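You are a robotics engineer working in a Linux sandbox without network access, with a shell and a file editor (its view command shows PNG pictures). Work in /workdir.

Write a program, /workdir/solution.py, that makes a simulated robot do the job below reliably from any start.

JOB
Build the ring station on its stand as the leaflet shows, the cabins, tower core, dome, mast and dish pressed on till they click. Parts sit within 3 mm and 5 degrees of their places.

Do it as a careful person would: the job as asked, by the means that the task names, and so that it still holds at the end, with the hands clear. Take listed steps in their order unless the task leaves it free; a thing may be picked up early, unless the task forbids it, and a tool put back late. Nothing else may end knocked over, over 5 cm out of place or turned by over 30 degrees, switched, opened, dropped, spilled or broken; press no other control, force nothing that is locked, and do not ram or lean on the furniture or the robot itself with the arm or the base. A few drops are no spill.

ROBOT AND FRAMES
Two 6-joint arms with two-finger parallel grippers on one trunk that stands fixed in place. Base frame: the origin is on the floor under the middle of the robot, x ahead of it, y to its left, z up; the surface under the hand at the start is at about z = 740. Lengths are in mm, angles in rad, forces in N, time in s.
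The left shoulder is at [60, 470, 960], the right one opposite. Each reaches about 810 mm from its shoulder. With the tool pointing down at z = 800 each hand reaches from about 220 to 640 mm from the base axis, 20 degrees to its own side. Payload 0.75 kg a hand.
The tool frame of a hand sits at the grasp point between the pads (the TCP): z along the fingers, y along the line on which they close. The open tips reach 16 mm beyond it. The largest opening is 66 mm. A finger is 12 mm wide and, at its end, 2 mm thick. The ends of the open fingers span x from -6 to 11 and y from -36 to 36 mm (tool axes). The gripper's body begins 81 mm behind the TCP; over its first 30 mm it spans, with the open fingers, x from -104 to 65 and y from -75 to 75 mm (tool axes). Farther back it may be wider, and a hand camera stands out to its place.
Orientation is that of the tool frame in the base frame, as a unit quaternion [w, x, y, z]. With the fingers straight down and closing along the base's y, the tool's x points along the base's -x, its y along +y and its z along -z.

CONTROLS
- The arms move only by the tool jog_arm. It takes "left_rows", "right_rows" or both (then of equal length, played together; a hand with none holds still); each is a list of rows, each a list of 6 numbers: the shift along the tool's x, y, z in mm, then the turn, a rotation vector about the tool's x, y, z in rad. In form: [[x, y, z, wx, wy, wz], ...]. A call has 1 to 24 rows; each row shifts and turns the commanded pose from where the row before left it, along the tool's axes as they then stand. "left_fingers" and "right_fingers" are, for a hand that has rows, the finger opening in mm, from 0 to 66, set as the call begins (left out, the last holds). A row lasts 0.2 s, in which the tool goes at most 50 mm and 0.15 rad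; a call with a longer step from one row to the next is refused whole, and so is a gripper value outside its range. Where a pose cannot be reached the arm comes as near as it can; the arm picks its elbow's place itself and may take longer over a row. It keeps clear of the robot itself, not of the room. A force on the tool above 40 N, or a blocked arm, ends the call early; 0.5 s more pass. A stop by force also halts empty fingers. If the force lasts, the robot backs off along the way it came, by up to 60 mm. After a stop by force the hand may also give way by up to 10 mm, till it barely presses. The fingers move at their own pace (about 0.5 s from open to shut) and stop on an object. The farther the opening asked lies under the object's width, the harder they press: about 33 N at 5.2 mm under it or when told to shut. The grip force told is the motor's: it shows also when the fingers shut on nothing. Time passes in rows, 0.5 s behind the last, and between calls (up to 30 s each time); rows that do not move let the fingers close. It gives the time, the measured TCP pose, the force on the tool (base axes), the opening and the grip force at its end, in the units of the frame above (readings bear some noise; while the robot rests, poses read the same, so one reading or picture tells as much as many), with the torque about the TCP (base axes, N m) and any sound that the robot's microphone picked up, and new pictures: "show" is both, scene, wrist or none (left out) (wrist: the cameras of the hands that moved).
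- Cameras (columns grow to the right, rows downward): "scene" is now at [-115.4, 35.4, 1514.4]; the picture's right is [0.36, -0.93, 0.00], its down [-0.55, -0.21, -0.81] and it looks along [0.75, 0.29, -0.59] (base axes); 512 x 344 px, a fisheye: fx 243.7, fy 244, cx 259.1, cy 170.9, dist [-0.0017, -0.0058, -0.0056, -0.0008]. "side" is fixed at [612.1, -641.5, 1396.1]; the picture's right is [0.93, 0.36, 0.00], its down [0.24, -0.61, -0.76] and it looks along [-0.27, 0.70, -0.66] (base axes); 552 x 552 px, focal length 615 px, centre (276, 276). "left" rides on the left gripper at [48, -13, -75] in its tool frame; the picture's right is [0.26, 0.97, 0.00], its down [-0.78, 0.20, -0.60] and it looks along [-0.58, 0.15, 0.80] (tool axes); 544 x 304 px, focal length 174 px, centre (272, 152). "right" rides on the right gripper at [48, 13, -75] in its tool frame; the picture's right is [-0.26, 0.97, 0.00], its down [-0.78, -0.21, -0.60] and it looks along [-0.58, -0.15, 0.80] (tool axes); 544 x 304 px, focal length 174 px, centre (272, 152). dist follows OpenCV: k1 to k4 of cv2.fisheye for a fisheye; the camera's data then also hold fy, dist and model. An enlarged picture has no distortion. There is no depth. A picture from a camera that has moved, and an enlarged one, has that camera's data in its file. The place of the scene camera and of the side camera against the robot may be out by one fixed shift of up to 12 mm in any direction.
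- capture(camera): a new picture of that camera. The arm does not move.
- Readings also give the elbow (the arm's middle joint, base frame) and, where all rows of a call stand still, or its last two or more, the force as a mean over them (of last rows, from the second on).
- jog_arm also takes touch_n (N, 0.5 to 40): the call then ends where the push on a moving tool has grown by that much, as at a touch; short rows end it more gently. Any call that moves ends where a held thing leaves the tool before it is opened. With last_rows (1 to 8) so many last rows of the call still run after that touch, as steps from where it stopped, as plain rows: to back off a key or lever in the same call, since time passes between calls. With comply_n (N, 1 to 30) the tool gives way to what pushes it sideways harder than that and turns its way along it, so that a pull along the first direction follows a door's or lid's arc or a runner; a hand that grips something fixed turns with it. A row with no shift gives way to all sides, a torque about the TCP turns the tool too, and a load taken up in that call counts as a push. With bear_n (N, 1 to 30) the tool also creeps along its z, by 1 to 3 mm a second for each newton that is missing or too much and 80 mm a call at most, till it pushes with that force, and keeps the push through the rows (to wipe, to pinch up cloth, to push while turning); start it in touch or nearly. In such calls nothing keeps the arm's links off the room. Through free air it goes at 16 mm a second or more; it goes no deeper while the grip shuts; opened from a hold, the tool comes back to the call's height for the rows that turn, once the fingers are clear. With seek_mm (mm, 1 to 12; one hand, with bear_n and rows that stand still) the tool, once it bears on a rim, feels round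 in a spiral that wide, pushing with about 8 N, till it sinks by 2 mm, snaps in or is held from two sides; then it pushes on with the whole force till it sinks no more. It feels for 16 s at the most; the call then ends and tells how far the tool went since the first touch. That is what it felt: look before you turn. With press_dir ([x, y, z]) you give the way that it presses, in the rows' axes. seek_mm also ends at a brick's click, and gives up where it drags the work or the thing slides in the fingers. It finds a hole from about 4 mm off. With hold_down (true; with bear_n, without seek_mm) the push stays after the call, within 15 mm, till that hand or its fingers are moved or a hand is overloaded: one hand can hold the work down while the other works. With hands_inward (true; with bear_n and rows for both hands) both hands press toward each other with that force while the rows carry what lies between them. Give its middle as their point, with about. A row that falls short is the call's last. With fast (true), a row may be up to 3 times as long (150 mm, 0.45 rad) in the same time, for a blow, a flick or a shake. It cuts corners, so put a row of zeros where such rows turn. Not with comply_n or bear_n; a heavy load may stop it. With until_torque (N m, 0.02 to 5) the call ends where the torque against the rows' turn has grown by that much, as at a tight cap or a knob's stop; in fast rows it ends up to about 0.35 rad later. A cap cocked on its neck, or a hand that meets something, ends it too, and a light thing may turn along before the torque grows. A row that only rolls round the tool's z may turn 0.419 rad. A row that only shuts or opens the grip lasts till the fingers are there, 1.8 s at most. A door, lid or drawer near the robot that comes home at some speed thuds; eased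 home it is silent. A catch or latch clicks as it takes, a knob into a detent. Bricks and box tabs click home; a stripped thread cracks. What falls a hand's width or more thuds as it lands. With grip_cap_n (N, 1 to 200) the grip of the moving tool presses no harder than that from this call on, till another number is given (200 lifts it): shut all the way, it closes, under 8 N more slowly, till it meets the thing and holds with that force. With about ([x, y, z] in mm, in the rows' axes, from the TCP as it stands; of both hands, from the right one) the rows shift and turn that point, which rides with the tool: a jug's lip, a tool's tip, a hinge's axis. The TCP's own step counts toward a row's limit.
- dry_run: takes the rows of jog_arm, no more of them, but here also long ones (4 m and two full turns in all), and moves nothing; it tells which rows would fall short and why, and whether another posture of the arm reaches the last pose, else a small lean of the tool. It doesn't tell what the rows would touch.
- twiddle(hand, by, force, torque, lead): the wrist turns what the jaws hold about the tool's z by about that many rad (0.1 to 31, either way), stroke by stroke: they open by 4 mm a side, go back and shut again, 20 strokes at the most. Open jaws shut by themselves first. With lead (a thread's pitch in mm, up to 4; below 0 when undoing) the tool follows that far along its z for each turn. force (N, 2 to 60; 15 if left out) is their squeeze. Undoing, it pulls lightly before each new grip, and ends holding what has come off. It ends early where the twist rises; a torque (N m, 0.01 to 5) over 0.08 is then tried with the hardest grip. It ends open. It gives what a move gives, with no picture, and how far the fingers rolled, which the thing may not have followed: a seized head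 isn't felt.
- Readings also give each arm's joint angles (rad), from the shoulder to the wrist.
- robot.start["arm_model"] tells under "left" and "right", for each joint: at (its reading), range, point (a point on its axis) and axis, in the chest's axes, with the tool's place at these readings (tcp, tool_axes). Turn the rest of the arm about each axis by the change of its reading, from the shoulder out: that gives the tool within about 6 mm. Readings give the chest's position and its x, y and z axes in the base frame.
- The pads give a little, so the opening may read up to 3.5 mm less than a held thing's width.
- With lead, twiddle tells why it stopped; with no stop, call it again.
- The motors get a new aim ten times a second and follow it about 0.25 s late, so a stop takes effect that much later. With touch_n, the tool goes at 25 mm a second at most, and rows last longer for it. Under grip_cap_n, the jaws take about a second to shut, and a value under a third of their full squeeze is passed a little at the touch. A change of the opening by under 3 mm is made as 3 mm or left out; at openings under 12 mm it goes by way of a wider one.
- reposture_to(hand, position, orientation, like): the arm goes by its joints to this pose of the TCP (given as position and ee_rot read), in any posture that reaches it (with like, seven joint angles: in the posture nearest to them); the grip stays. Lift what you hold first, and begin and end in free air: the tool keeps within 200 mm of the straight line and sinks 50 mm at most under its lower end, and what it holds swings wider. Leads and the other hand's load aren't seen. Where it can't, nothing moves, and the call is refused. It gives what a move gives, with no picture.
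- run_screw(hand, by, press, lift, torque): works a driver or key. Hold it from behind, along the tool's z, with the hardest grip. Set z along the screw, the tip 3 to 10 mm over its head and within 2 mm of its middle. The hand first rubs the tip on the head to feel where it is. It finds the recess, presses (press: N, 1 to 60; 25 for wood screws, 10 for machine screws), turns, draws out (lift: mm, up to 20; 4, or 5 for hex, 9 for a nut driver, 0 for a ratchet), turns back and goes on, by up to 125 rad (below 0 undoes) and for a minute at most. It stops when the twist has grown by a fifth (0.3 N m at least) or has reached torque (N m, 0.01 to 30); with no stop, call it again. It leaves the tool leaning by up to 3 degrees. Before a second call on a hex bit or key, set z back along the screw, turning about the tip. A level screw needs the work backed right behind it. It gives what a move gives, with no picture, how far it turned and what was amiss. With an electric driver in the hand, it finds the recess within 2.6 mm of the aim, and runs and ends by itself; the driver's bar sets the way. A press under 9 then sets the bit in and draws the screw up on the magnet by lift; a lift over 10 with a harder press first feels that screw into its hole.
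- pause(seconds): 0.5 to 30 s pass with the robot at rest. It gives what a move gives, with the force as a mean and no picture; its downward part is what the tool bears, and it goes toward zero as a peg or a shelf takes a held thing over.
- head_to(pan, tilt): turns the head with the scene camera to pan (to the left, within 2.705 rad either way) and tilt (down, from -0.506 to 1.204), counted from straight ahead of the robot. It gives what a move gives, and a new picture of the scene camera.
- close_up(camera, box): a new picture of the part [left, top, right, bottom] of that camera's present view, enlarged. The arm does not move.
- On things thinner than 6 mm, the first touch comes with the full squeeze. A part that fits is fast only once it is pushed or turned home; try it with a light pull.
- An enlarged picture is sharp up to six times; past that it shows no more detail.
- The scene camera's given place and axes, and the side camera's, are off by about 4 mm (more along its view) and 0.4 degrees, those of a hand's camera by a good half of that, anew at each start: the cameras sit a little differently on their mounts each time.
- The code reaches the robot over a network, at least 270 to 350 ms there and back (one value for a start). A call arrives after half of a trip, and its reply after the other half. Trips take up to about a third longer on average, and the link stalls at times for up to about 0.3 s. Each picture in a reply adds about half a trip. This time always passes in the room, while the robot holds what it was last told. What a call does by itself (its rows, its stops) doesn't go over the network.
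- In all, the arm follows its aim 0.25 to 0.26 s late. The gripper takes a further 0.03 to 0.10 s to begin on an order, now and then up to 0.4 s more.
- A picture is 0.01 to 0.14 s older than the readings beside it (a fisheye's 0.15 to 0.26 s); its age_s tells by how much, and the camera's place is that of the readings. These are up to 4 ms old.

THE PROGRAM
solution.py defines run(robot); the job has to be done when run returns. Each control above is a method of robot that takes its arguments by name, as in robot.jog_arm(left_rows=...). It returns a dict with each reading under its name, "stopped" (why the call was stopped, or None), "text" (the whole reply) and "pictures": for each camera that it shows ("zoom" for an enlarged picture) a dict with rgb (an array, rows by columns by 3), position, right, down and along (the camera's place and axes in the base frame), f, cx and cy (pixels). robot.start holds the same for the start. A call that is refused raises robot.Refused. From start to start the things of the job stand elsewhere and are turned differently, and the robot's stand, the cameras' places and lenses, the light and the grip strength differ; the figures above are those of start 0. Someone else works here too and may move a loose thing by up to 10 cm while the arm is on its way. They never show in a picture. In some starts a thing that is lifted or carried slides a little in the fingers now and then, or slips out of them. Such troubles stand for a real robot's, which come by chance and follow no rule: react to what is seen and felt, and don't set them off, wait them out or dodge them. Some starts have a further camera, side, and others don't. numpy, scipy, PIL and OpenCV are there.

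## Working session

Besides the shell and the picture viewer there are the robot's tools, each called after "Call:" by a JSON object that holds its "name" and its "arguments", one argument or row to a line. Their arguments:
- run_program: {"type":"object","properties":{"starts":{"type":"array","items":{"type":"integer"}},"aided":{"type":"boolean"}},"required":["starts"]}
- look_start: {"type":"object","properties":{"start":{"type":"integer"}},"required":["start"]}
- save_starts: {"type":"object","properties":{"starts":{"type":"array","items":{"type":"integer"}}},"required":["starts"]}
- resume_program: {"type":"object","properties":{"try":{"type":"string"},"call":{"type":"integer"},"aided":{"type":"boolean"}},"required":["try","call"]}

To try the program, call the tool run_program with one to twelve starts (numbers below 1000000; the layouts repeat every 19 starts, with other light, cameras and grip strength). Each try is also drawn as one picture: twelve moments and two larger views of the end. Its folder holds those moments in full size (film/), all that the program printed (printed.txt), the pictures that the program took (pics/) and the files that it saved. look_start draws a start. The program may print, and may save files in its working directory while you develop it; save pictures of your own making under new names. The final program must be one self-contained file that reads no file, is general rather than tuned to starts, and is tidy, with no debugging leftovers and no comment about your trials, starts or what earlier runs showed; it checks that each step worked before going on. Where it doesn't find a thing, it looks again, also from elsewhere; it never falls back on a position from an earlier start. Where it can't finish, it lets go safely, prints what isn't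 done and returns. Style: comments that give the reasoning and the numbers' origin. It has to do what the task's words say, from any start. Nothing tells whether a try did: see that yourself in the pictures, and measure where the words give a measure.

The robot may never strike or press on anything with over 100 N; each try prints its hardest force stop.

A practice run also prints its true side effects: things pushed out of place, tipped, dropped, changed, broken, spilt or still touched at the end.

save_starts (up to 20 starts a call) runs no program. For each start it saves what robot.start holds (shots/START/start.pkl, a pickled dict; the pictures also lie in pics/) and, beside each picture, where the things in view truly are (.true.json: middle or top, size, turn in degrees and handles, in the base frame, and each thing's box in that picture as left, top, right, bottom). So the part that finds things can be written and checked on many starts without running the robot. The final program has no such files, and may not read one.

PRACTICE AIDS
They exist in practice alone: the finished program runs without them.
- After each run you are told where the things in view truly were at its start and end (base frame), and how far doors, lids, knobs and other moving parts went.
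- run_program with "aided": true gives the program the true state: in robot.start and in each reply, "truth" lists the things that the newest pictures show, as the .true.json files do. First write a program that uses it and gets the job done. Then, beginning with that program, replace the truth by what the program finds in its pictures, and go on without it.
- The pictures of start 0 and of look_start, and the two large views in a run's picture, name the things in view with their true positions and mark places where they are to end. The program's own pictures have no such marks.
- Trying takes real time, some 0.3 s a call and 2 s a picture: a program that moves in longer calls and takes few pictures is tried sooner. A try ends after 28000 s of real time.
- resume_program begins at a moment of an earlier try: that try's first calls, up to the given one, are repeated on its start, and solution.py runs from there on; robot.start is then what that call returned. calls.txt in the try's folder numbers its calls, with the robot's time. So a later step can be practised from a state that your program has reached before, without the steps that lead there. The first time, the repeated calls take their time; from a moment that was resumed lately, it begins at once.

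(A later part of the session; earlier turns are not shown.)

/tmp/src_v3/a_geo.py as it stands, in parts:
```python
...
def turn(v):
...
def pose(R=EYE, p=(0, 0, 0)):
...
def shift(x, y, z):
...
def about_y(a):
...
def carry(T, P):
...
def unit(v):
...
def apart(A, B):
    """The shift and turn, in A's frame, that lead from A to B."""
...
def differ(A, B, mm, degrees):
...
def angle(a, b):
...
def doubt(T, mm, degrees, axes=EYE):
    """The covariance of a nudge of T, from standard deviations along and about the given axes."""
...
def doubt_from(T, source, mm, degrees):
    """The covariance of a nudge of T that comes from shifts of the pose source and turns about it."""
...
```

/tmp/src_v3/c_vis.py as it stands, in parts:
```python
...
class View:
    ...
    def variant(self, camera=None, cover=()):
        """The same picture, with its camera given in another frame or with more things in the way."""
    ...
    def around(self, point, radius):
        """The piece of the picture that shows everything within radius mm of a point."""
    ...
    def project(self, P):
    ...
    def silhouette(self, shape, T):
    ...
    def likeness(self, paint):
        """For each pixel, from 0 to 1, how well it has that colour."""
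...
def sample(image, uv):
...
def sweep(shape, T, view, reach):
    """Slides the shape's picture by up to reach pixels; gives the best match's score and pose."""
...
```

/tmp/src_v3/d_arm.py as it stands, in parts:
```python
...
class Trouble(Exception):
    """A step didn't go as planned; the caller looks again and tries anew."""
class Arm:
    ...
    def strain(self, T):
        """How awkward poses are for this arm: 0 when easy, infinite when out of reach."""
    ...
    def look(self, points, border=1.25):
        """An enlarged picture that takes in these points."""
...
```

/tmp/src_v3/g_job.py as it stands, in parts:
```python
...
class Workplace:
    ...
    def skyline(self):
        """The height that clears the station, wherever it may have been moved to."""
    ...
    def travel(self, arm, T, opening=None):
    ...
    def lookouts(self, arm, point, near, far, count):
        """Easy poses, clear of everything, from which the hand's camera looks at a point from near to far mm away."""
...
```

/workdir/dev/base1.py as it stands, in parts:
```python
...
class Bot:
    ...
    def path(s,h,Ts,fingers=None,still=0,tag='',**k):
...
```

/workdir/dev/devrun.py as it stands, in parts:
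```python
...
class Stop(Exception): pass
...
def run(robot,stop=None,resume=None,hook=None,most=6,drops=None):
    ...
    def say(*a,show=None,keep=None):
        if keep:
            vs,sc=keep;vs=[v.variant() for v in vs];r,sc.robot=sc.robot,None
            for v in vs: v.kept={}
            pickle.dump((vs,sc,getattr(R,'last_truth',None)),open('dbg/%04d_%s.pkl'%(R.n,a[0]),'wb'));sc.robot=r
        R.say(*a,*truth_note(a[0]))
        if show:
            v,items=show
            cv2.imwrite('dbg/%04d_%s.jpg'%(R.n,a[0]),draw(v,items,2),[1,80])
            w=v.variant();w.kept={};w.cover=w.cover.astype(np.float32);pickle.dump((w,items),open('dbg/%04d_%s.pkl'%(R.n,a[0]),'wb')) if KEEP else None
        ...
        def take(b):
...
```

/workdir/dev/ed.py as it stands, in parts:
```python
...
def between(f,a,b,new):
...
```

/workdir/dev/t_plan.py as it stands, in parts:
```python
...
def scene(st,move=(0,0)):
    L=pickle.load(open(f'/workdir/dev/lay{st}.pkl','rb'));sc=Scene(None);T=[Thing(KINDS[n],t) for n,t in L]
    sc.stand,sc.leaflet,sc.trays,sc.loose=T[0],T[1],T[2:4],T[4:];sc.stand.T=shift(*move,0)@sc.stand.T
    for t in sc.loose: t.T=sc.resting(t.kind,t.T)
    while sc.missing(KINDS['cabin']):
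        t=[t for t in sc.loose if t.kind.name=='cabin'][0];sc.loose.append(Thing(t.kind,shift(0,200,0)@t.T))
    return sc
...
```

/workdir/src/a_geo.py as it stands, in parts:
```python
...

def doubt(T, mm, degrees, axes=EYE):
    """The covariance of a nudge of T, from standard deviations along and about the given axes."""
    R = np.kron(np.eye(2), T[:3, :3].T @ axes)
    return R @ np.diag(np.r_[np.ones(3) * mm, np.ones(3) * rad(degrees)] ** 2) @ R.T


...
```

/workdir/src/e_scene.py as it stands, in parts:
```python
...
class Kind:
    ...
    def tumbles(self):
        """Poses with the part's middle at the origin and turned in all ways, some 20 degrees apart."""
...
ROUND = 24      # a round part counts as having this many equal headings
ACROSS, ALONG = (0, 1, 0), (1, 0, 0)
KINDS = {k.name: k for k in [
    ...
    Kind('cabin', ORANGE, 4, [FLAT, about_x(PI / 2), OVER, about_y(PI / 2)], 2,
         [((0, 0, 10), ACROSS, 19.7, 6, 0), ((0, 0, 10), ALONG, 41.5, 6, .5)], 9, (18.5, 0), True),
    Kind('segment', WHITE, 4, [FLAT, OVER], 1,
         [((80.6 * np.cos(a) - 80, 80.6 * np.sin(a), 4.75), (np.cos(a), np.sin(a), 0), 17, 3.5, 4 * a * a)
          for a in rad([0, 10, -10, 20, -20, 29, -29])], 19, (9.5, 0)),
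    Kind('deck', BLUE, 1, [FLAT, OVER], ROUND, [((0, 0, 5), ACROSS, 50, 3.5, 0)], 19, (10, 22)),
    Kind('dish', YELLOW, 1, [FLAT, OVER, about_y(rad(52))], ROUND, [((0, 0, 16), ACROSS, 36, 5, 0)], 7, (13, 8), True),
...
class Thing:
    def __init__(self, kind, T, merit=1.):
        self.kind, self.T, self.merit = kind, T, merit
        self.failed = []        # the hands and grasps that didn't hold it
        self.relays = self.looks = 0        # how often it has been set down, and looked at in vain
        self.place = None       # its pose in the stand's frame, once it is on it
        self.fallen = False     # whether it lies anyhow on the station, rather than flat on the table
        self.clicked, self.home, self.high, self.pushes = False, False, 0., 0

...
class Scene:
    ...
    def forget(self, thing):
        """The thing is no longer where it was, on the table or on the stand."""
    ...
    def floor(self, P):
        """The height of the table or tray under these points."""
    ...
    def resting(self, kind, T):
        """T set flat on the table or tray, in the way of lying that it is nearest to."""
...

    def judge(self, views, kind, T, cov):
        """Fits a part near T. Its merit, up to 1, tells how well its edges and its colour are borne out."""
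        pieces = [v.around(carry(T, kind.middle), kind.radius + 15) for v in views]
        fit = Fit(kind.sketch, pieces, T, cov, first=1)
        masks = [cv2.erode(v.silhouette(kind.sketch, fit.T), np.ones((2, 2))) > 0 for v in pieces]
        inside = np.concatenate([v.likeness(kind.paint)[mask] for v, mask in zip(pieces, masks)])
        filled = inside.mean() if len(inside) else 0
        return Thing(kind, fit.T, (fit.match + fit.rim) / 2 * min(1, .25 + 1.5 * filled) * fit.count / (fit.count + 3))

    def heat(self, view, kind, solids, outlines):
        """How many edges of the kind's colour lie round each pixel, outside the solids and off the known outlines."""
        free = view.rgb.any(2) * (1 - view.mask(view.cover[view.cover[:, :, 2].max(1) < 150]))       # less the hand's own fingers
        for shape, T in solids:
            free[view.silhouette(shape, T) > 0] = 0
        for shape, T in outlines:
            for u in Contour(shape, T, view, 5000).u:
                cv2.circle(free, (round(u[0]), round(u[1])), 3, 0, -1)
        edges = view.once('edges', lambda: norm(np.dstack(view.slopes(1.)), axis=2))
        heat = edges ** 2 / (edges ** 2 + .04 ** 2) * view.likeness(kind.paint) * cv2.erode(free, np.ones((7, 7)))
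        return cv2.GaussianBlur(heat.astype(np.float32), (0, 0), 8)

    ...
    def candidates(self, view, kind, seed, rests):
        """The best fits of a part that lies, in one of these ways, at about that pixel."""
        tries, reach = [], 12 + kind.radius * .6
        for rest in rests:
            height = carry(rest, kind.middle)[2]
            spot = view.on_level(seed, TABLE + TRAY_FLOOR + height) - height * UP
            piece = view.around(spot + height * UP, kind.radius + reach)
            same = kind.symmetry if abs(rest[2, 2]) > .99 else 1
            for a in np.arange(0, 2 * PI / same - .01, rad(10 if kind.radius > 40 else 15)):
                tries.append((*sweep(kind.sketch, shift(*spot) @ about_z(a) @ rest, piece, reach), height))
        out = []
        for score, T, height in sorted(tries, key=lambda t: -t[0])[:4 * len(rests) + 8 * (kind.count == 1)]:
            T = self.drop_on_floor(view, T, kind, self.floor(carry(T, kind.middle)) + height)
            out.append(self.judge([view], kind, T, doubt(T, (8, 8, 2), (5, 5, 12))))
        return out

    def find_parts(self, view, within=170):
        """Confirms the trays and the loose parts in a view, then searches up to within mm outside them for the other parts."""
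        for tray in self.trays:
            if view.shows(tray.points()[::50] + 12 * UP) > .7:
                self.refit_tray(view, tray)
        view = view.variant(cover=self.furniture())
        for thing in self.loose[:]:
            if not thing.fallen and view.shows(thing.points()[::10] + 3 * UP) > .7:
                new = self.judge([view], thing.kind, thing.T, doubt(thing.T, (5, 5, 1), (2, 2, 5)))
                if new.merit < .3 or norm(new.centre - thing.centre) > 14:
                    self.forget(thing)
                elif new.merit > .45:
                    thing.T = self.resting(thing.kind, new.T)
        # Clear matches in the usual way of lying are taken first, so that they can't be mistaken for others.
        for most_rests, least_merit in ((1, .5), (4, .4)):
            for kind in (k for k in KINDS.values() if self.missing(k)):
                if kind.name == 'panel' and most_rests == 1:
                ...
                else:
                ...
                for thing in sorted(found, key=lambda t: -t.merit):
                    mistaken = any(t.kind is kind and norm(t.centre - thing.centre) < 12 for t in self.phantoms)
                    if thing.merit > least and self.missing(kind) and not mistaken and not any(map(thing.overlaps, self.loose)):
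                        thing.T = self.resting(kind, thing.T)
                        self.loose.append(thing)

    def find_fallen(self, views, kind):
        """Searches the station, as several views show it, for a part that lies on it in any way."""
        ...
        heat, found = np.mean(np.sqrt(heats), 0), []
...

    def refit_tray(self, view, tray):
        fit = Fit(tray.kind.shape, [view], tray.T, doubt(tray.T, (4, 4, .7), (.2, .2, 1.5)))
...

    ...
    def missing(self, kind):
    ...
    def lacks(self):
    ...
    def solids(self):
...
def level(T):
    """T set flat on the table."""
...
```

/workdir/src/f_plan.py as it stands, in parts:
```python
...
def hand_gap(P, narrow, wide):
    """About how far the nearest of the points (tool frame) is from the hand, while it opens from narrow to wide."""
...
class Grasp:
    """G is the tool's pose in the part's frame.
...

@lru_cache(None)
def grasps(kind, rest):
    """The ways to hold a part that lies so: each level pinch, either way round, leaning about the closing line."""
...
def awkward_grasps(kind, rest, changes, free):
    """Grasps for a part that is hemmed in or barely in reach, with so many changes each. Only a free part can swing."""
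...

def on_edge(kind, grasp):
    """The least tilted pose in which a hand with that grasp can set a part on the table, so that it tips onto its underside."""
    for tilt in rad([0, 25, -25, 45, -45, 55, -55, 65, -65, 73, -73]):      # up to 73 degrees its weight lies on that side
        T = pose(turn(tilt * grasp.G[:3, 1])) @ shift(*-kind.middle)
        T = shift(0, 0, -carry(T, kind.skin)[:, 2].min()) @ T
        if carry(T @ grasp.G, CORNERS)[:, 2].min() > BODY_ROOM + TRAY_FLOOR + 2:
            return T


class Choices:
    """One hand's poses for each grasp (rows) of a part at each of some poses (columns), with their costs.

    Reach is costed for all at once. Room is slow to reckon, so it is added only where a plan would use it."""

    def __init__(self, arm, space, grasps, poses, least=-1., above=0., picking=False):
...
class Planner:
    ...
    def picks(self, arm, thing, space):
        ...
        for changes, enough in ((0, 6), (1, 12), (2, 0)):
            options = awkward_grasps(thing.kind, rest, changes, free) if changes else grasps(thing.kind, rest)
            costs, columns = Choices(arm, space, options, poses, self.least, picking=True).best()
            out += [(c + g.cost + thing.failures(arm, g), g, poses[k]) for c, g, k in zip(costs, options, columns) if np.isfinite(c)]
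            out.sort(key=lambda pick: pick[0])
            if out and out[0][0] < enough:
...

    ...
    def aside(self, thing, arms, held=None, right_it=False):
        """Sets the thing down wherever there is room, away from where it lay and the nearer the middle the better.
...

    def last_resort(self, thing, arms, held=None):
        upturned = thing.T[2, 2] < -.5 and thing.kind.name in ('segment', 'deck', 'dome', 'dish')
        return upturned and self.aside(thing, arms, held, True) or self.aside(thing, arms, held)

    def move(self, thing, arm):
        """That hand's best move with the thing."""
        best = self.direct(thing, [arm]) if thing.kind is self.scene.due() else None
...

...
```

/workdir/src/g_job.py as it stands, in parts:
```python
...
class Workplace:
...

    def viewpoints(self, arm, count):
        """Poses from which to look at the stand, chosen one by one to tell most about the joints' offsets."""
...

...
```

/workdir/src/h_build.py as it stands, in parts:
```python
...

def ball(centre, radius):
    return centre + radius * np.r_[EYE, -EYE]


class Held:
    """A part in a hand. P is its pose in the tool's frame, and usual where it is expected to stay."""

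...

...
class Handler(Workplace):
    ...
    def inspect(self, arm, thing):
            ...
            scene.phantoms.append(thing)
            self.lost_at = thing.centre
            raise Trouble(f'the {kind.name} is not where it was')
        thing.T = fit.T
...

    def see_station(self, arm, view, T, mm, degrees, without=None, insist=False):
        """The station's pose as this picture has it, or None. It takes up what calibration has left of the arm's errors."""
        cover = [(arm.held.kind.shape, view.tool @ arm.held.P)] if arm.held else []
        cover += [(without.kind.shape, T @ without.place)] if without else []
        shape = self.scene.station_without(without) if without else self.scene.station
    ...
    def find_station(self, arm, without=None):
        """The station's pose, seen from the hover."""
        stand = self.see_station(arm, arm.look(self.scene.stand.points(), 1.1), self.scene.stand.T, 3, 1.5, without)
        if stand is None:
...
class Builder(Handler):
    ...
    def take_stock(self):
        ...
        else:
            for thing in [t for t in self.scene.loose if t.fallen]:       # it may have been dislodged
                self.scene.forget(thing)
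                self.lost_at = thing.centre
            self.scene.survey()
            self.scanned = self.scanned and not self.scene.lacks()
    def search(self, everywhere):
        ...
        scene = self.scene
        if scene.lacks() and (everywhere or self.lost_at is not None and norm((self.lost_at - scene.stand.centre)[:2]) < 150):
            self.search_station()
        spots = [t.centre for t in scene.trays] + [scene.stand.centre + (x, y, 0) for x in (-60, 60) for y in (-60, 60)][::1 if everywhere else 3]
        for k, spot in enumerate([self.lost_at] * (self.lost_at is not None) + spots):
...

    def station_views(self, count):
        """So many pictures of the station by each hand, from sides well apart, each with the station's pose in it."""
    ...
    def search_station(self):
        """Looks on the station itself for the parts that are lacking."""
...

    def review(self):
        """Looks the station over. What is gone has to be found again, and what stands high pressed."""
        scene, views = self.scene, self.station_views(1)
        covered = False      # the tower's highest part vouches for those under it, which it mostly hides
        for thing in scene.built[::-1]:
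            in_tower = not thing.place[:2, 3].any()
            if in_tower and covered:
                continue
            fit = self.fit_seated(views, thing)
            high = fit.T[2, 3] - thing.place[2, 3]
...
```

```bash
cd /workdir; python3 lg.py 028_start23 383 462 | cut -c1-200; D=runs/028_start23/dbg; E=runs/028_start19/dbg; python3 mont.py /tmp/m.png 3 520 $D/0298_inspect.jpg $D/0387_inspect.jpg $D/0444_inspect.jpg $D/0468_inspect.jpg $D/0488_inspect.jpg $E/0594_inspect.jpg $E/0598_inspect.jpg $(ls $D/04*_scan.jpg | head -2)
```

```text
383 inspect segment match 0.93 n 363 [-10.57 -7.52 5.84] tilt 136.0
383 == checkpoint segment 3 cpu 76
387 inspect segment match 0.85 n 325 [-0.3 0.36 0.47] tilt 135.6
387 pick right segment cost 41.1 lean 47 width 17 skew [0. -0. 17.19] [445.24 -2.88 761.99] relay
390 second match 0.86 n 165 [-0.59 0.84 -0.11]
394 at grasp [0.03 0.32 -0.13 0.11 0.03 0.07] [-3.3 -3.1 4.]
395 gripped 16.5
397 held match 0.73 n 206 [1.66 0.49 -4.61 1.33 6.3 -1.76] true [4.3 0.9 2.2] t 140
401 held match 0.85 n 202 [-4.14 -1.27 3.2 -5.66 9.6 -2.02] true [6.8 -1.5 -2.4] t 90
405 held match 0.79 n 217 [5.57 0.26 0.36 7.09 -1.48 5.81] true [-2.3 1.6 0.1] t 177
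409 held match 0.91 n 202 [-1.28 -0.36 1.14 -7.16 1.15 -2.8] true [3.5 -2.5 0.] t 90
409 TROUBLE the segment keeps sliding
418 held match 0.93 n 205 [-2.61 0.36 -3.1 6.1 5.2 0.63] true [-0.6 -0.4 -0.4] t 174
422 held match 0.84 n 197 [1.77 -0.02 2.54 2.44 -5.16 0.48] true [3.9 -1.6 -1.1] t 92
425 set down segment [0.29 0.01 1. -0.27 -0.28 0.05]
433 station match 0.74 n 370 [0.11 -0.43 -0.28 -0.24 0.24 1.01]
438 station match 0.80 n 372 [-0.09 -0.87 -0.05 0.04 -0.12 0.95]
438 placed segment match 0.95 n 792 [0.13 -0.11 0.27 0.18 -0.52 -0.03] true [1.3 -0.8 0.2] t 0
438 placed segment match 0.92 n 872 [-0.12 -0.01 0.14 -0.01 -0.44 -0.] true [1.3 -0.8 0.2] t 0
438 placed segment match 0.88 n 569 [-0.04 0.29 0.36 -0.27 -0.42 0.2] true [1.3 -0.8 0.2] t 0
438 == checkpoint segment 3 cpu 104
444 inspect segment match 0.10 n 427 [20.76 5.9 -0.53] tilt 0.7
444 TROUBLE the segment is not where it was
457 station match 0.74 n 364 [0.5 -0.59 -0.41 -0.28 0.23 1.]
462 station match 0.86 n 365 [-0.09 -0.65 -0.32 0.08 -0.15 0.95]
462 placed segment match 0.95 n 779 [0.15 -0.12 0.28 0.17 -0.59 -0.08] true [1.3 -0.8 0.2] t 0
462 placed segment match 0.91 n 868 [-0.14 -0. 0.13 -0.01 -0.48 -0.04] true [1.3 -0.8 0.2] t 0
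462 placed segment match 0.88 n 592 [-0.04 0.25 0.4 -0.25 -0.61 0.18] true [1.3 -0.8 0.2] t 0
462 == checkpoint segment 3 cpu 108ls: cannot access 'runs/028_start23/dbg/04*_scan.jpg': No such file or directory
```

View /tmp/m.png

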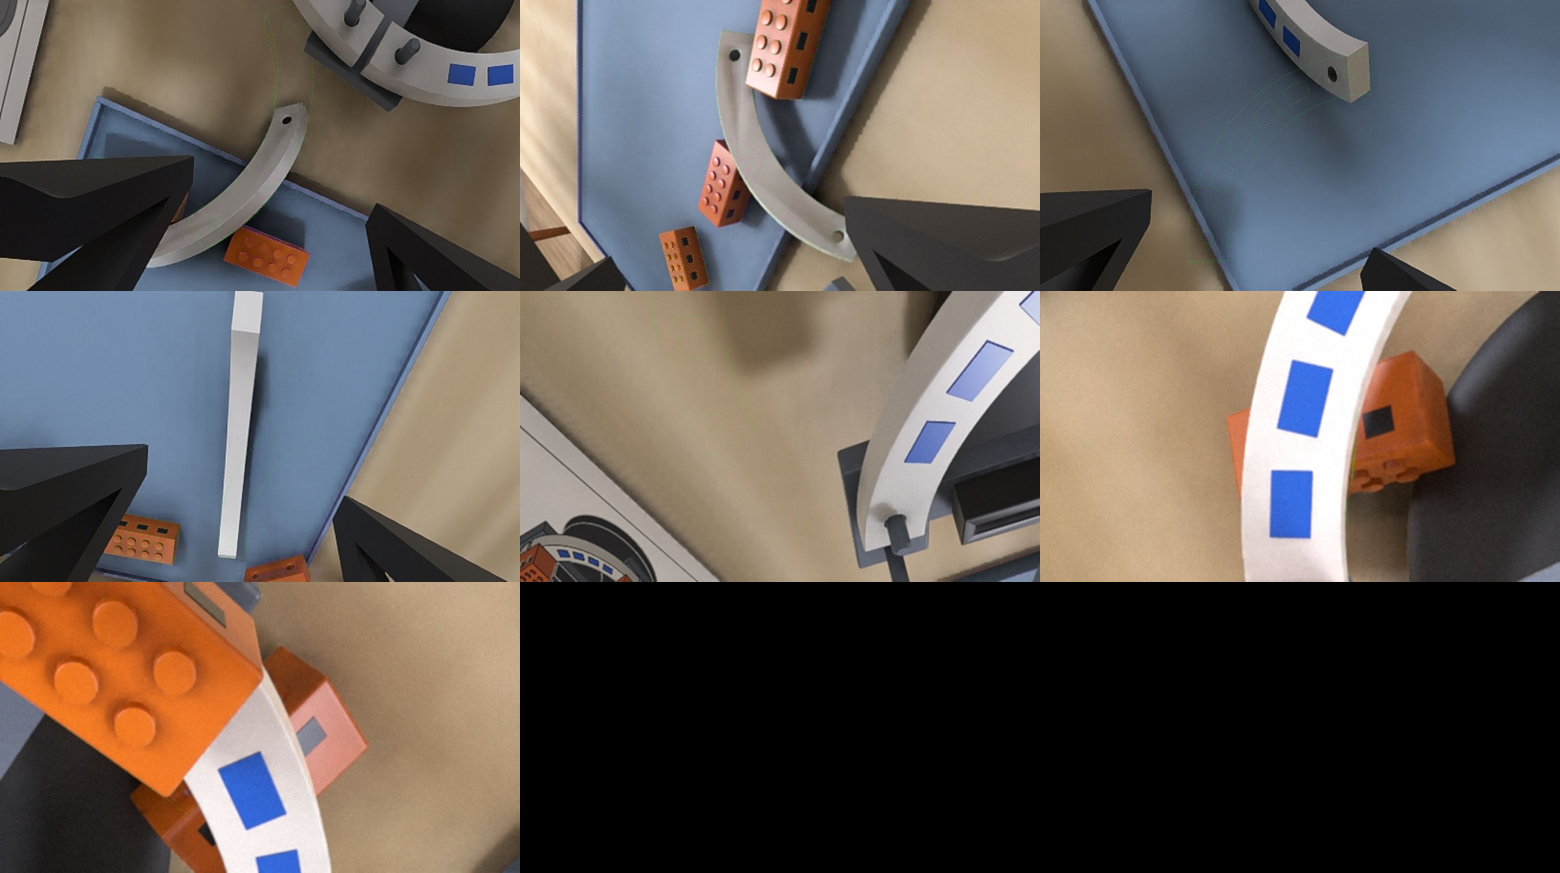

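```bash
cd /workdir; python3 - <<'EOF'
import sys; sys.path.insert(0,'/workdir/dev'); from ed import *
# ---- scene
sub(S,"whether it lies anyhow on the station, rather than flat on the table","whether it lies anyhow on other things, rather than in one of its rests")
between(S,"    def find_fallen(self, views, kind):","    def refit_tray(",'''    def find_fallen(self, views, kind, point):
        """Searches round a point, which the views show from several sides, for a part that lies there in any way."""
        known = self.solids() + [(t.kind.shape, t.T) for t in self.trays]
        views = [v.variant(cover=known) for v in views]
        grid = np.mgrid[-112:113:4, -112:113:4, 4:120:4].reshape(3, 57, -1).transpose(1, 2, 0) + (*point[:2], TABLE)
        heats = [sample(self.heat(v, kind, [], known), v.project(grid)) for v in views]
        heat, found = np.mean(np.sqrt(heats), 0), []
        for _ in range(3):
            k = np.unravel_index(heat.argmax(), heat.shape)
            pieces = [views[n].around(grid[k], 2 * kind.radius + 15) for n in np.argsort([-h[k] for h in heats])]
            heat[norm(grid - grid[k], axis=2) < 12 + kind.radius / 2] = 0
            # Sliding the part's picture in one view after another settles its place; the worse turns drop out on the way.
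            tries = [(0, shift(*grid[k]) @ R) for R in kind.tumbles()]
            for piece, keep in zip(pieces[:3] + pieces[:1], (150, 60, 30, 10)):
                swept = [(score, *sweep(kind.sketch, T, piece, 12 + kind.radius * .7)) for score, T in tries]
                tries = sorted([(a + b, T) for a, b, T in swept], key=lambda t: -t[0])[:keep]
            for _, T in tries:
                for _ in range(2):
                    T = Fit(kind.sketch, pieces, T, doubt_from(T, T @ shift(*kind.middle), 5, 10)).T
                # The views disagree by a millimetre or two, so each judges for itself.
                merits = sorted(self.judge(v, kind, T, doubt(T, 1, .5)).merit for v in views)
                found.append(Thing(kind, T, np.mean(merits[-3:])))
            best = max((t for t in found if self.credible(t)), key=lambda t: t.merit, default=None)
            if best and best.merit > .6:
                break
        if best and best.merit > .45:
            best.fallen = differ(best.T, self.resting(kind, best.T), 5, 7)
            self.loose.append(best)

    def credible(self, thing):
        mistaken = any(t.kind is thing.kind and t.fallen == thing.fallen and not differ(t.T, thing.T, 12, 180) for t in self.phantoms)
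        return not mistaken and not any(map(thing.overlaps, self.loose + self.built))

''')
sub(S,"""                found.append(Thing(kind, T, np.mean(merits[-3:])))
""","""                found.append(Thing(kind, T, np.mean(merits[-3:])))
                found[-1].fallen = differ(T, self.resting(kind, T), 5, 7)
""")
sub(S,"            best.fallen = differ(best.T, self.resting(kind, best.T), 5, 7)\n","")
sub(S,"not differ(t.T, thing.T, 12, 180)","norm(t.centre - thing.centre) < 12")
sub(S,"""                    mistaken = any(t.kind is kind and norm(t.centre - thing.centre) < 12 for t in self.phantoms)
                    if thing.merit > least and self.missing(kind) and not mistaken and not any(map(thing.overlaps, self.loose)):
""","""                    if thing.merit > least and self.missing(kind) and self.credible(thing):
""")
between(S,"    def judge(self, views, kind, T, cov):","    def heat(",'''    def judge(self, view, kind, T, cov):
        """Fits a part near T. Its merit, up to 1, tells how well its edges and its colour are borne out."""
        piece = view.around(carry(T, kind.middle), kind.radius + 15)
        fit = Fit(kind.sketch, [piece], T, cov, first=1)
        mask = cv2.erode(piece.silhouette(kind.sketch, fit.T), np.ones((2, 2))) > 0
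        filled = piece.likeness(kind.paint)[mask].mean() if mask.any() else 0
        return Thing(kind, fit.T, (fit.match + fit.rim) / 2 * min(1, .25 + 1.5 * filled) * fit.count / (fit.count + 3))

''')
sub(S,"self.judge([view], ","self.judge(view, ",0)
sub(S,"ACROSS, ALONG = (0, 1, 0), (1, 0, 0)","ACROSS, ALONG, THROUGH = (0, 1, 0), (1, 0, 0), (0, 0, 1)")
sub(S,"[((0, 0, 10), ACROSS, 19.7, 6, 0), ((0, 0, 10), ALONG, 41.5, 6, .5)], 9,","""[((0, 0, 10), ACROSS, 19.7, 6, 0), ((0, 0, 10), ALONG, 41.5, 6, .5), ((14, 0, 10), ACROSS, 19.7, 4, 6), ((-14, 0, 10), ACROSS, 19.7, 4, 6)]
         + [((x, 0, 9.5), THROUGH, 19, 4, 6) for x in (0, 14, -14)], 9,""")
sub(S,"for a in rad([0, 10, -10, 20, -20, 29, -29])], 19,","for a in rad([0, 10, -10, 20, -20, 29, -29])] + [((.6, 0, 4.75), THROUGH, 9.5, 5, 6)], 19,")
sub(S,"[((0, 0, 5), ACROSS, 50, 3.5, 0)], 19,","[((0, 0, 5), ACROSS, 50, 3.5, 0), ((15, 0, 5), THROUGH, 10, 4, 6)], 19,")
# ---- planner
between(P,"@lru_cache(None)\ndef grasps(kind, rest):","@lru_cache(None)\ndef awkward",'''def leaning(kind, pinch, down, leans):
    """The tool's poses for a pinch, either way round, as it leans about the closing line from pointing down."""
    middle, line, width, depth, _ = pinch
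    for y in (np.array(line, float), -np.array(line, float)):
        z = unit(down - (down @ y) * y)
        for lean in leans:
            yield lean, pose(np.c_[np.cross(y, z), y, z], middle) @ about_y(lean) @ shift(*depth * UP - TIP)


def spares(kind, G, width):
    """Whether the hand at G keeps clear of the part that it is to take."""
    return hand_gap(carry(inv(G), kind.skin), width + 2 * PLAY, 66) > 0


@lru_cache(None)
def grasps(kind, rest):
    """The ways to hold a part that lies so, by the pinches that are level."""
    R, out = kind.rests[rest], []
    up = R[2, :3]
    for pinch in (p for p in kind.pinches if abs(up @ p[1]) < .2):
        middle, _, width, depth, cost = pinch
        for lean, G in leaning(pinch, -up, rad(np.arange(-91, 92, 7))):
            # The fingertips' lower corner stays a millimetre above the floor.
            lift = max(0, 1.2 - carry(R @ G, [(-1.1, 0, 15.6), (8.4, 0, 15.6)])[:, 2].min())
            G = shift(*lift * up) @ G
            if carry(R @ G, CORNERS)[:, 2].min() > BODY_ROOM + 2 and lift < depth - .3 and spares(kind, G, width):
                out.append(Grasp(G, width, cost + (lean / .8) ** 2 + 2 * (lift / depth) ** 2, np.array(middle, float)))
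    return out


@lru_cache(None)
def all_grasps(kind):
    """For a part that lies anyhow: each pinch from every side."""
    return [Grasp(G, p[2], p[4] + 1) for p in kind.pinches for _, G in leaning(p, np.roll(p[1], 1), rad(np.arange(0, 360, 12))) if spares(kind, G, p[2])]


''')
sub(P,"def leaning(kind, pinch, down, leans):","def leaning(pinch, down, leans):")
sub(P,"    middle, line, width, depth, _ = pinch\n","    middle, line, _, depth, _ = pinch\n")
sub(P,"""            options = awkward_grasps(thing.kind, rest, changes, free) if changes else grasps(thing.kind, rest)
""","""            options = awkward_grasps(thing.kind, rest, changes, free) if changes else grasps(thing.kind, rest)
            if thing.fallen and not changes:
                options, poses = options + all_grasps(thing.kind), thing.T @ thing.kind.spins
""")
between(P,"def on_edge(kind, grasp):","class Choices:",'''def on_edge(kind, grasp):
    """The least tilted pose in which a hand with that grasp can set a part on the table, so that it tips onto its underside.

    Up to 73 degrees its weight lies on that side. A part held off its middle would swing meanwhile."""
    G = grasp.G
    if norm(np.cross(carry(G, TIP) - kind.middle, G[:3, 1])) < 20:
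        for tilt in rad([0, 25, -25, 45, -45, 55, -55, 65, -65, 73, -73]):
            T = pose(turn(tilt * unit(np.cross(G[:3, 2], UP) if abs(G[2, 1]) > .9 else G[:3, 1]))) @ shift(*-kind.middle)
            T = shift(0, 0, -carry(T, kind.skin)[:, 2].min()) @ T
            if carry(T @ G, CORNERS)[:, 2].min() > BODY_ROOM + TRAY_FLOOR + 2:
                return T


''')
sub(P,"kind.middle, G[:3, 1])) < 20:","kind.middle, G[:3, 1])) < 10 or abs(G[2, 1]) > .9:")
between(P,"    def last_resort(self, thing, arms, held=None):","    def move(",'''    def last_resort(self, thing, arms, held=None):
        """Rights a part that lies the wrong way up, or else sets it aside."""
        wrong = thing.T[2, 2] < .4 and thing.kind.name in ('segment', 'deck', 'dome', 'dish')
        return wrong and self.aside(thing, arms, held, True) or self.aside(thing, arms, held)

''')
# ---- handler
between(H,"    def station_views(self, count):","        covered = False",'''    def review(self):
        """Looks the station over. What is gone has to be found again, and what stands high pressed."""
        scene = self.scene
        views = self.look_around(scene.stand.T[:3, 3] + 90 * UP, carry(scene.stand.T, scene.station.ends.reshape(-1, 3)), 2)
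        views = [(view, self.see_station(view, scene.stand.T, 3, 1.5)) for view in views]
        views = [(view, stand) for view, stand in views if stand is not None]
        if not views:
            raise Trouble('the station is not where it was')
''')
sub(H,"def see_station(self, arm, view, T,","def see_station(self, view, T,")
sub(H,"        cover = [(arm.held.kind.shape, view.tool @ arm.held.P)] if arm.held else []\n","        cover = [(arm.held.kind.shape, view.tool @ arm.held.P) for arm in self.arms if arm.held]\n")
sub(H,"self.see_station(arm, ","self.see_station(",0)
sub(H,"""        if scene.lacks() and (everywhere or self.lost_at is not None and norm((self.lost_at - scene.stand.centre)[:2]) < 150):
            self.search_station()
        spots""","""        for point in [self.lost_at] * (self.lost_at is not None) + [scene.stand.centre] * everywhere:
            self.search_around(point)
        spots""")
sub(G,"    def viewpoints(self, arm, count):",'''    def look_around(self, point, points, count):
        """About so many pictures that take in the points, by the hands that can get there, from sides well apart."""
        near = max(200, self.skyline() + 80 - point[2])
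        choices = [(arm, tools) for arm in self.arms for tools in [self.lookouts(arm, point, near, near + 60, 30)] if tools]
        views, sides = [], [UP]
        for arm, tools in choices:
            ways = [(T @ arm.eye)[:3, 3] - point for T in tools]
            for _ in range(min(count // len(choices), len(tools))):
                k = np.argmax([min(angle(way, side) for side in sides) - .2 * arm.strain(T) for T, way in zip(tools, ways)])
                sides.append(ways[k])
                self.travel(arm, tools[k], 66)
                views.append(arm.look(points, 1.1))
        return views

    def search_around(self, point):
        """Searches a place from several sides for parts that have fallen there, however they lie."""
        scene, point = self.scene, np.r_[point[:2], TABLE + 35]
        views = self.look_around(point, ball(point, 115), 4) if scene.lacks() else []
        say('before', keep=(views, scene, point))    #DEBUG
        for kind in (k for k in KINDS.values() if len(views) > 1 and scene.missing(k)):
            scene.find_fallen(views, kind, point)
        say('fallen', [(t.kind.name, round(float(t.merit), 2), t.centre, round(np.degrees(angle(t.T[:3, 2], UP)))) for t in scene.loose if t.fallen], scene.lacks())    #DEBUG

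    def viewpoints(self, arm, count):''')
between(H,"def ball(centre, radius):","class Held:","")
sub(GEO,"def doubt(T, mm","def ball(centre, radius):\n    return centre + radius * np.r_[EYE, -EYE]\n\n\ndef doubt(T, mm")
sub(H,"""            self.lost_at = thing.centre
            raise Trouble(f'the {kind.name} is not where it was')""","""            self.search_around(thing.centre)
            raise Trouble(f'the {kind.name} is not where it was')""")
sub(H,"""            for thing in [t for t in self.scene.loose if t.fallen]:       # it may have been dislodged
                self.scene.forget(thing)
                self.lost_at = thing.centre
""","")
D='/workdir/dev/devrun.py'
sub(D,"vs,sc=keep;","vs,sc,pt=keep;");sub(D,"pickle.dump((vs,sc,getattr","pickle.dump((vs,sc,pt,getattr")
EOF
cd dev; python3 fake.py 0 16; grep -E "TROUBLE|Error|undone|end cpu" /tmp/fake/log.txt; cd ..; cat > solution.py <<'EOF'
import sys; sys.path[:0]=['/workdir/src','/workdir/dev']
import devrun
def run(robot): devrun.run(robot,most=5,resume='/workdir/runs/028_start23/ck292.pkl',stop=lambda b,n:len(b.scene.built)>=4)
EOF
grep -n "" runs/028_start23/calls.txt | sed -n 290,294p | cut -c1-150
```

```text
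[]
 146.5 #83 TROUBLE something keeps the hand from the segment
 318.2 #208 TROUBLE something keeps the hand from the segment
1198.8 #808 undone []
1198.8 #808 end cpu 56 mem 236
290:290 459.7 s jog_arm
291:291 461.9 s jog_arm
292:292 462.2 s close_up
293:293 471.8 s jog_arm
294:294 472.9 s reposture_to
```

```bash
cd /workdir; cat solution.py; wc -l src/*.py; ls runs | tail -5
```

```text
import sys; sys.path[:0]=['/workdir/src','/workdir/dev']
import devrun
def run(robot): devrun.run(robot,most=5,resume='/workdir/runs/028_start23/ck292.pkl',stop=lambda b,n:len(b.scene.built)>=4)
   200 src/a_geo.py
   128 src/b_models.py
   297 src/c_vis.py
   277 src/d_arm.py
   415 src/e_scene.py
   420 src/f_plan.py
   214 src/g_job.py
   587 src/h_build.py
  2538 total
027_start3
027_start5
027_start8
028_start19
028_start23
```

Call:
{"name": "resume_program", "arguments": {
  "try": "028_start23",
  "call": 292,
  "aided": true
}}

```text
start 23: the program ran to its end; ended at 672 s after 87 calls; force stops 0; side effects: none; picture: runs/029_start23/film.png
truly, at the start (base frame, mm): station stand middle [402.0, -166.0, 773.0], turned 171.0 degrees; ring segment middle [590.0, 152.0, 745.0], turned -79.0 degrees; cabin middle [484.0, 9.0, 754.0], turned -92.0 degrees; ring segment middle [434.0, 125.0, 750.0], turned -92.0 degrees; cabin middle [420.0, 11.0, 754.0], turned -92.0 degrees; ring segment middle [376.0, 127.0, 750.0], turned -92.0 degrees; cabin middle [349.0, 32.0, 754.0], turned -47.0 degrees; ring segment middle [302.0, 142.0, 750.0], turned 102.0 degrees; cabin middle [292.0, 15.0, 754.0], turned -92.0 degrees; deck ring middle [412.0, -433.0, 750.0], turned -90.0 degrees; solar panel middle [487.0, -347.0, 785.0], turned -90.0 degrees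; solar panel middle [486.0, -437.0, 785.0], turned -90.0 degrees; tower core middle [444.0, -365.0, 759.0], turned -23.0 degrees; dome middle [356.0, -338.0, 756.0], turned 3.0 degrees; mast middle [360.0, -378.0, 751.0], turned 152.0 degrees; radar dish middle [312.0, -479.0, 754.0], turned 80.0 degrees
truly, at the end (base frame, mm): station stand middle [402.0, -166.0, 773.0], turned 171.0 degrees; ring segment middle [360.0, -107.0, 793.0], turned 36.0 degrees; cabin middle [492.0, 4.0, 754.0], turned -84.0 degrees; ring segment middle [460.0, -123.0, 793.0], turned -54.0 degrees; cabin middle [420.0, 12.0, 754.0], turned -91.0 degrees; ring segment middle [448.0, -12.0, 757.0], turned -116.0 degrees; cabin middle [349.0, 32.0, 754.0], turned -47.0 degrees; ring segment middle [343.0, -208.0, 793.0], turned 126.0 degrees; cabin middle [292.0, 15.0, 754.0], turned -92.0 degrees; deck ring middle [412.0, -433.0, 750.0], turned -90.0 degrees; solar panel middle [487.0, -347.0, 785.0], turned -90.0 degrees; solar panel middle [486.0, -437.0, 785.0], turned -90.0 degrees; tower core middle [444.0, -365.0, 759.0], turned -23.0 degrees; dome middle [356.0, -338.0, 756.0], turned 3.0 degrees; mast middle [360.0, -378.0, 751.0], turned 152.0 degrees; radar dish middle [312.0, -479.0, 754.0], turned 80.0 degrees
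['1 segment not fitted', '4 cabin not fitted', '1 core not fitted', '1 deck not fitted', '1 dome not fitted', '1 mast not fitted', '1 dish not fitted', '2 panel not fitted']
```

```bash
cd /workdir; python3 lg.py 029_start23 0 700 '.' | cut -c1-220 | head -120
```

```text
292 == checkpoint segment 3 cpu 1
298 inspect segment match 0.39 n 271 [3.21 -19.36 14.78] tilt 165.3
313 before
313 fallen [('segment', 0.76, array([584.89, -164.7 , 730.18]), 48)] False
313 TROUBLE the segment is not where it was
329 station match 0.75 n 360 [0.84 -0.29 -0.38 -0.38 -0.01 0.01]
329 station match 0.75 n 391 [0.23 -0.79 -0.34 -0.19 -0.19 0.]
329 placed segment match 0.91 n 871 [-0.09 0.08 0.23 0.09 -0.43 -0.02] true [-2. -0. 0.2] t 0
329 placed segment match 0.94 n 725 [-0.25 0.15 0.62 -0.31 -0.76 -0.18] true [-2. -0. 0.2] t 0
329 placed segment match 0.87 n 583 [-0.18 -0.11 0.18 -0.13 -0.44 -0.04] true [-2. -0. 0.2] t 0
329 == checkpoint segment 3 cpu 23
329 TROUBLE no hand can take the segment
345 station match 0.74 n 365 [0.85 -0.29 -0.37 -0.34 0.02 -0.01]
345 station match 0.78 n 403 [0.2 -0.87 -0.5 -0.2 -0.14 0.03]
345 placed segment match 0.93 n 870 [-0.07 0.03 0.22 0.03 -0.44 -0.04] true [-2. -0. 0.2] t 0
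345 placed segment match 0.94 n 722 [-0.19 0.11 0.54 -0.22 -0.81 -0.12] true [-2. -0. 0.2] t 0
345 placed segment match 0.89 n 581 [-0.17 -0.09 0.19 -0.16 -0.38 -0.01] true [-2. -0. 0.2] t 0
345 before
345 fallen [('segment', 0.76, array([584.89, -164.7 , 730.18]), 48)] False
345 == checkpoint segment 3 cpu 32
345 TROUBLE no hand can take the segment
361 station match 0.74 n 365 [0.61 -0.3 -0.18 -0.31 0.04 -0.]
361 station match 0.78 n 401 [0.41 -0.78 -0.34 -0.2 -0.18 0.01]
361 placed segment match 0.92 n 871 [-0.08 0.03 0.2 0.05 -0.38 -0.02] true [-2. -0. 0.2] t 0
361 placed segment match 0.93 n 717 [-0.18 0.1 0.54 -0.23 -0.77 -0.13] true [-2. -0. 0.2] t 0
361 placed segment match 0.88 n 586 [-0.2 -0.1 0.18 -0.15 -0.33 -0.03] true [-2. -0. 0.2] t 0
361 == checkpoint segment 3 cpu 38
361 TROUBLE no hand can take the segment
377 station match 0.76 n 366 [0.8 -0.44 -0.06 -0.39 0.05 0.04]
377 station match 0.80 n 395 [0.36 -0.84 -0.35 -0.22 -0.19 0.02]
377 placed segment match 0.92 n 874 [-0.07 0.07 0.24 0.08 -0.49 -0.04] true [-2. -0. 0.2] t 0
377 placed segment match 0.93 n 725 [-0.21 0.13 0.57 -0.27 -0.76 -0.15] true [-2. -0. 0.2] t 0
377 placed segment match 0.88 n 593 [-0.21 -0.13 0.17 -0.17 -0.4 -0.02] true [-2. -0. 0.2] t 0
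377 == checkpoint segment 3 cpu 46
377 TROUBLE no hand can take the segment
379 undone ['1 segment not fitted', '4 cabin not fitted', '1 core not fitted', '1 deck not fitted', '1 dome not fitted', '1 mast not fitted', '1 dish not fitted', '2 panel not fitted']
379 end cpu 51 mem 328
```

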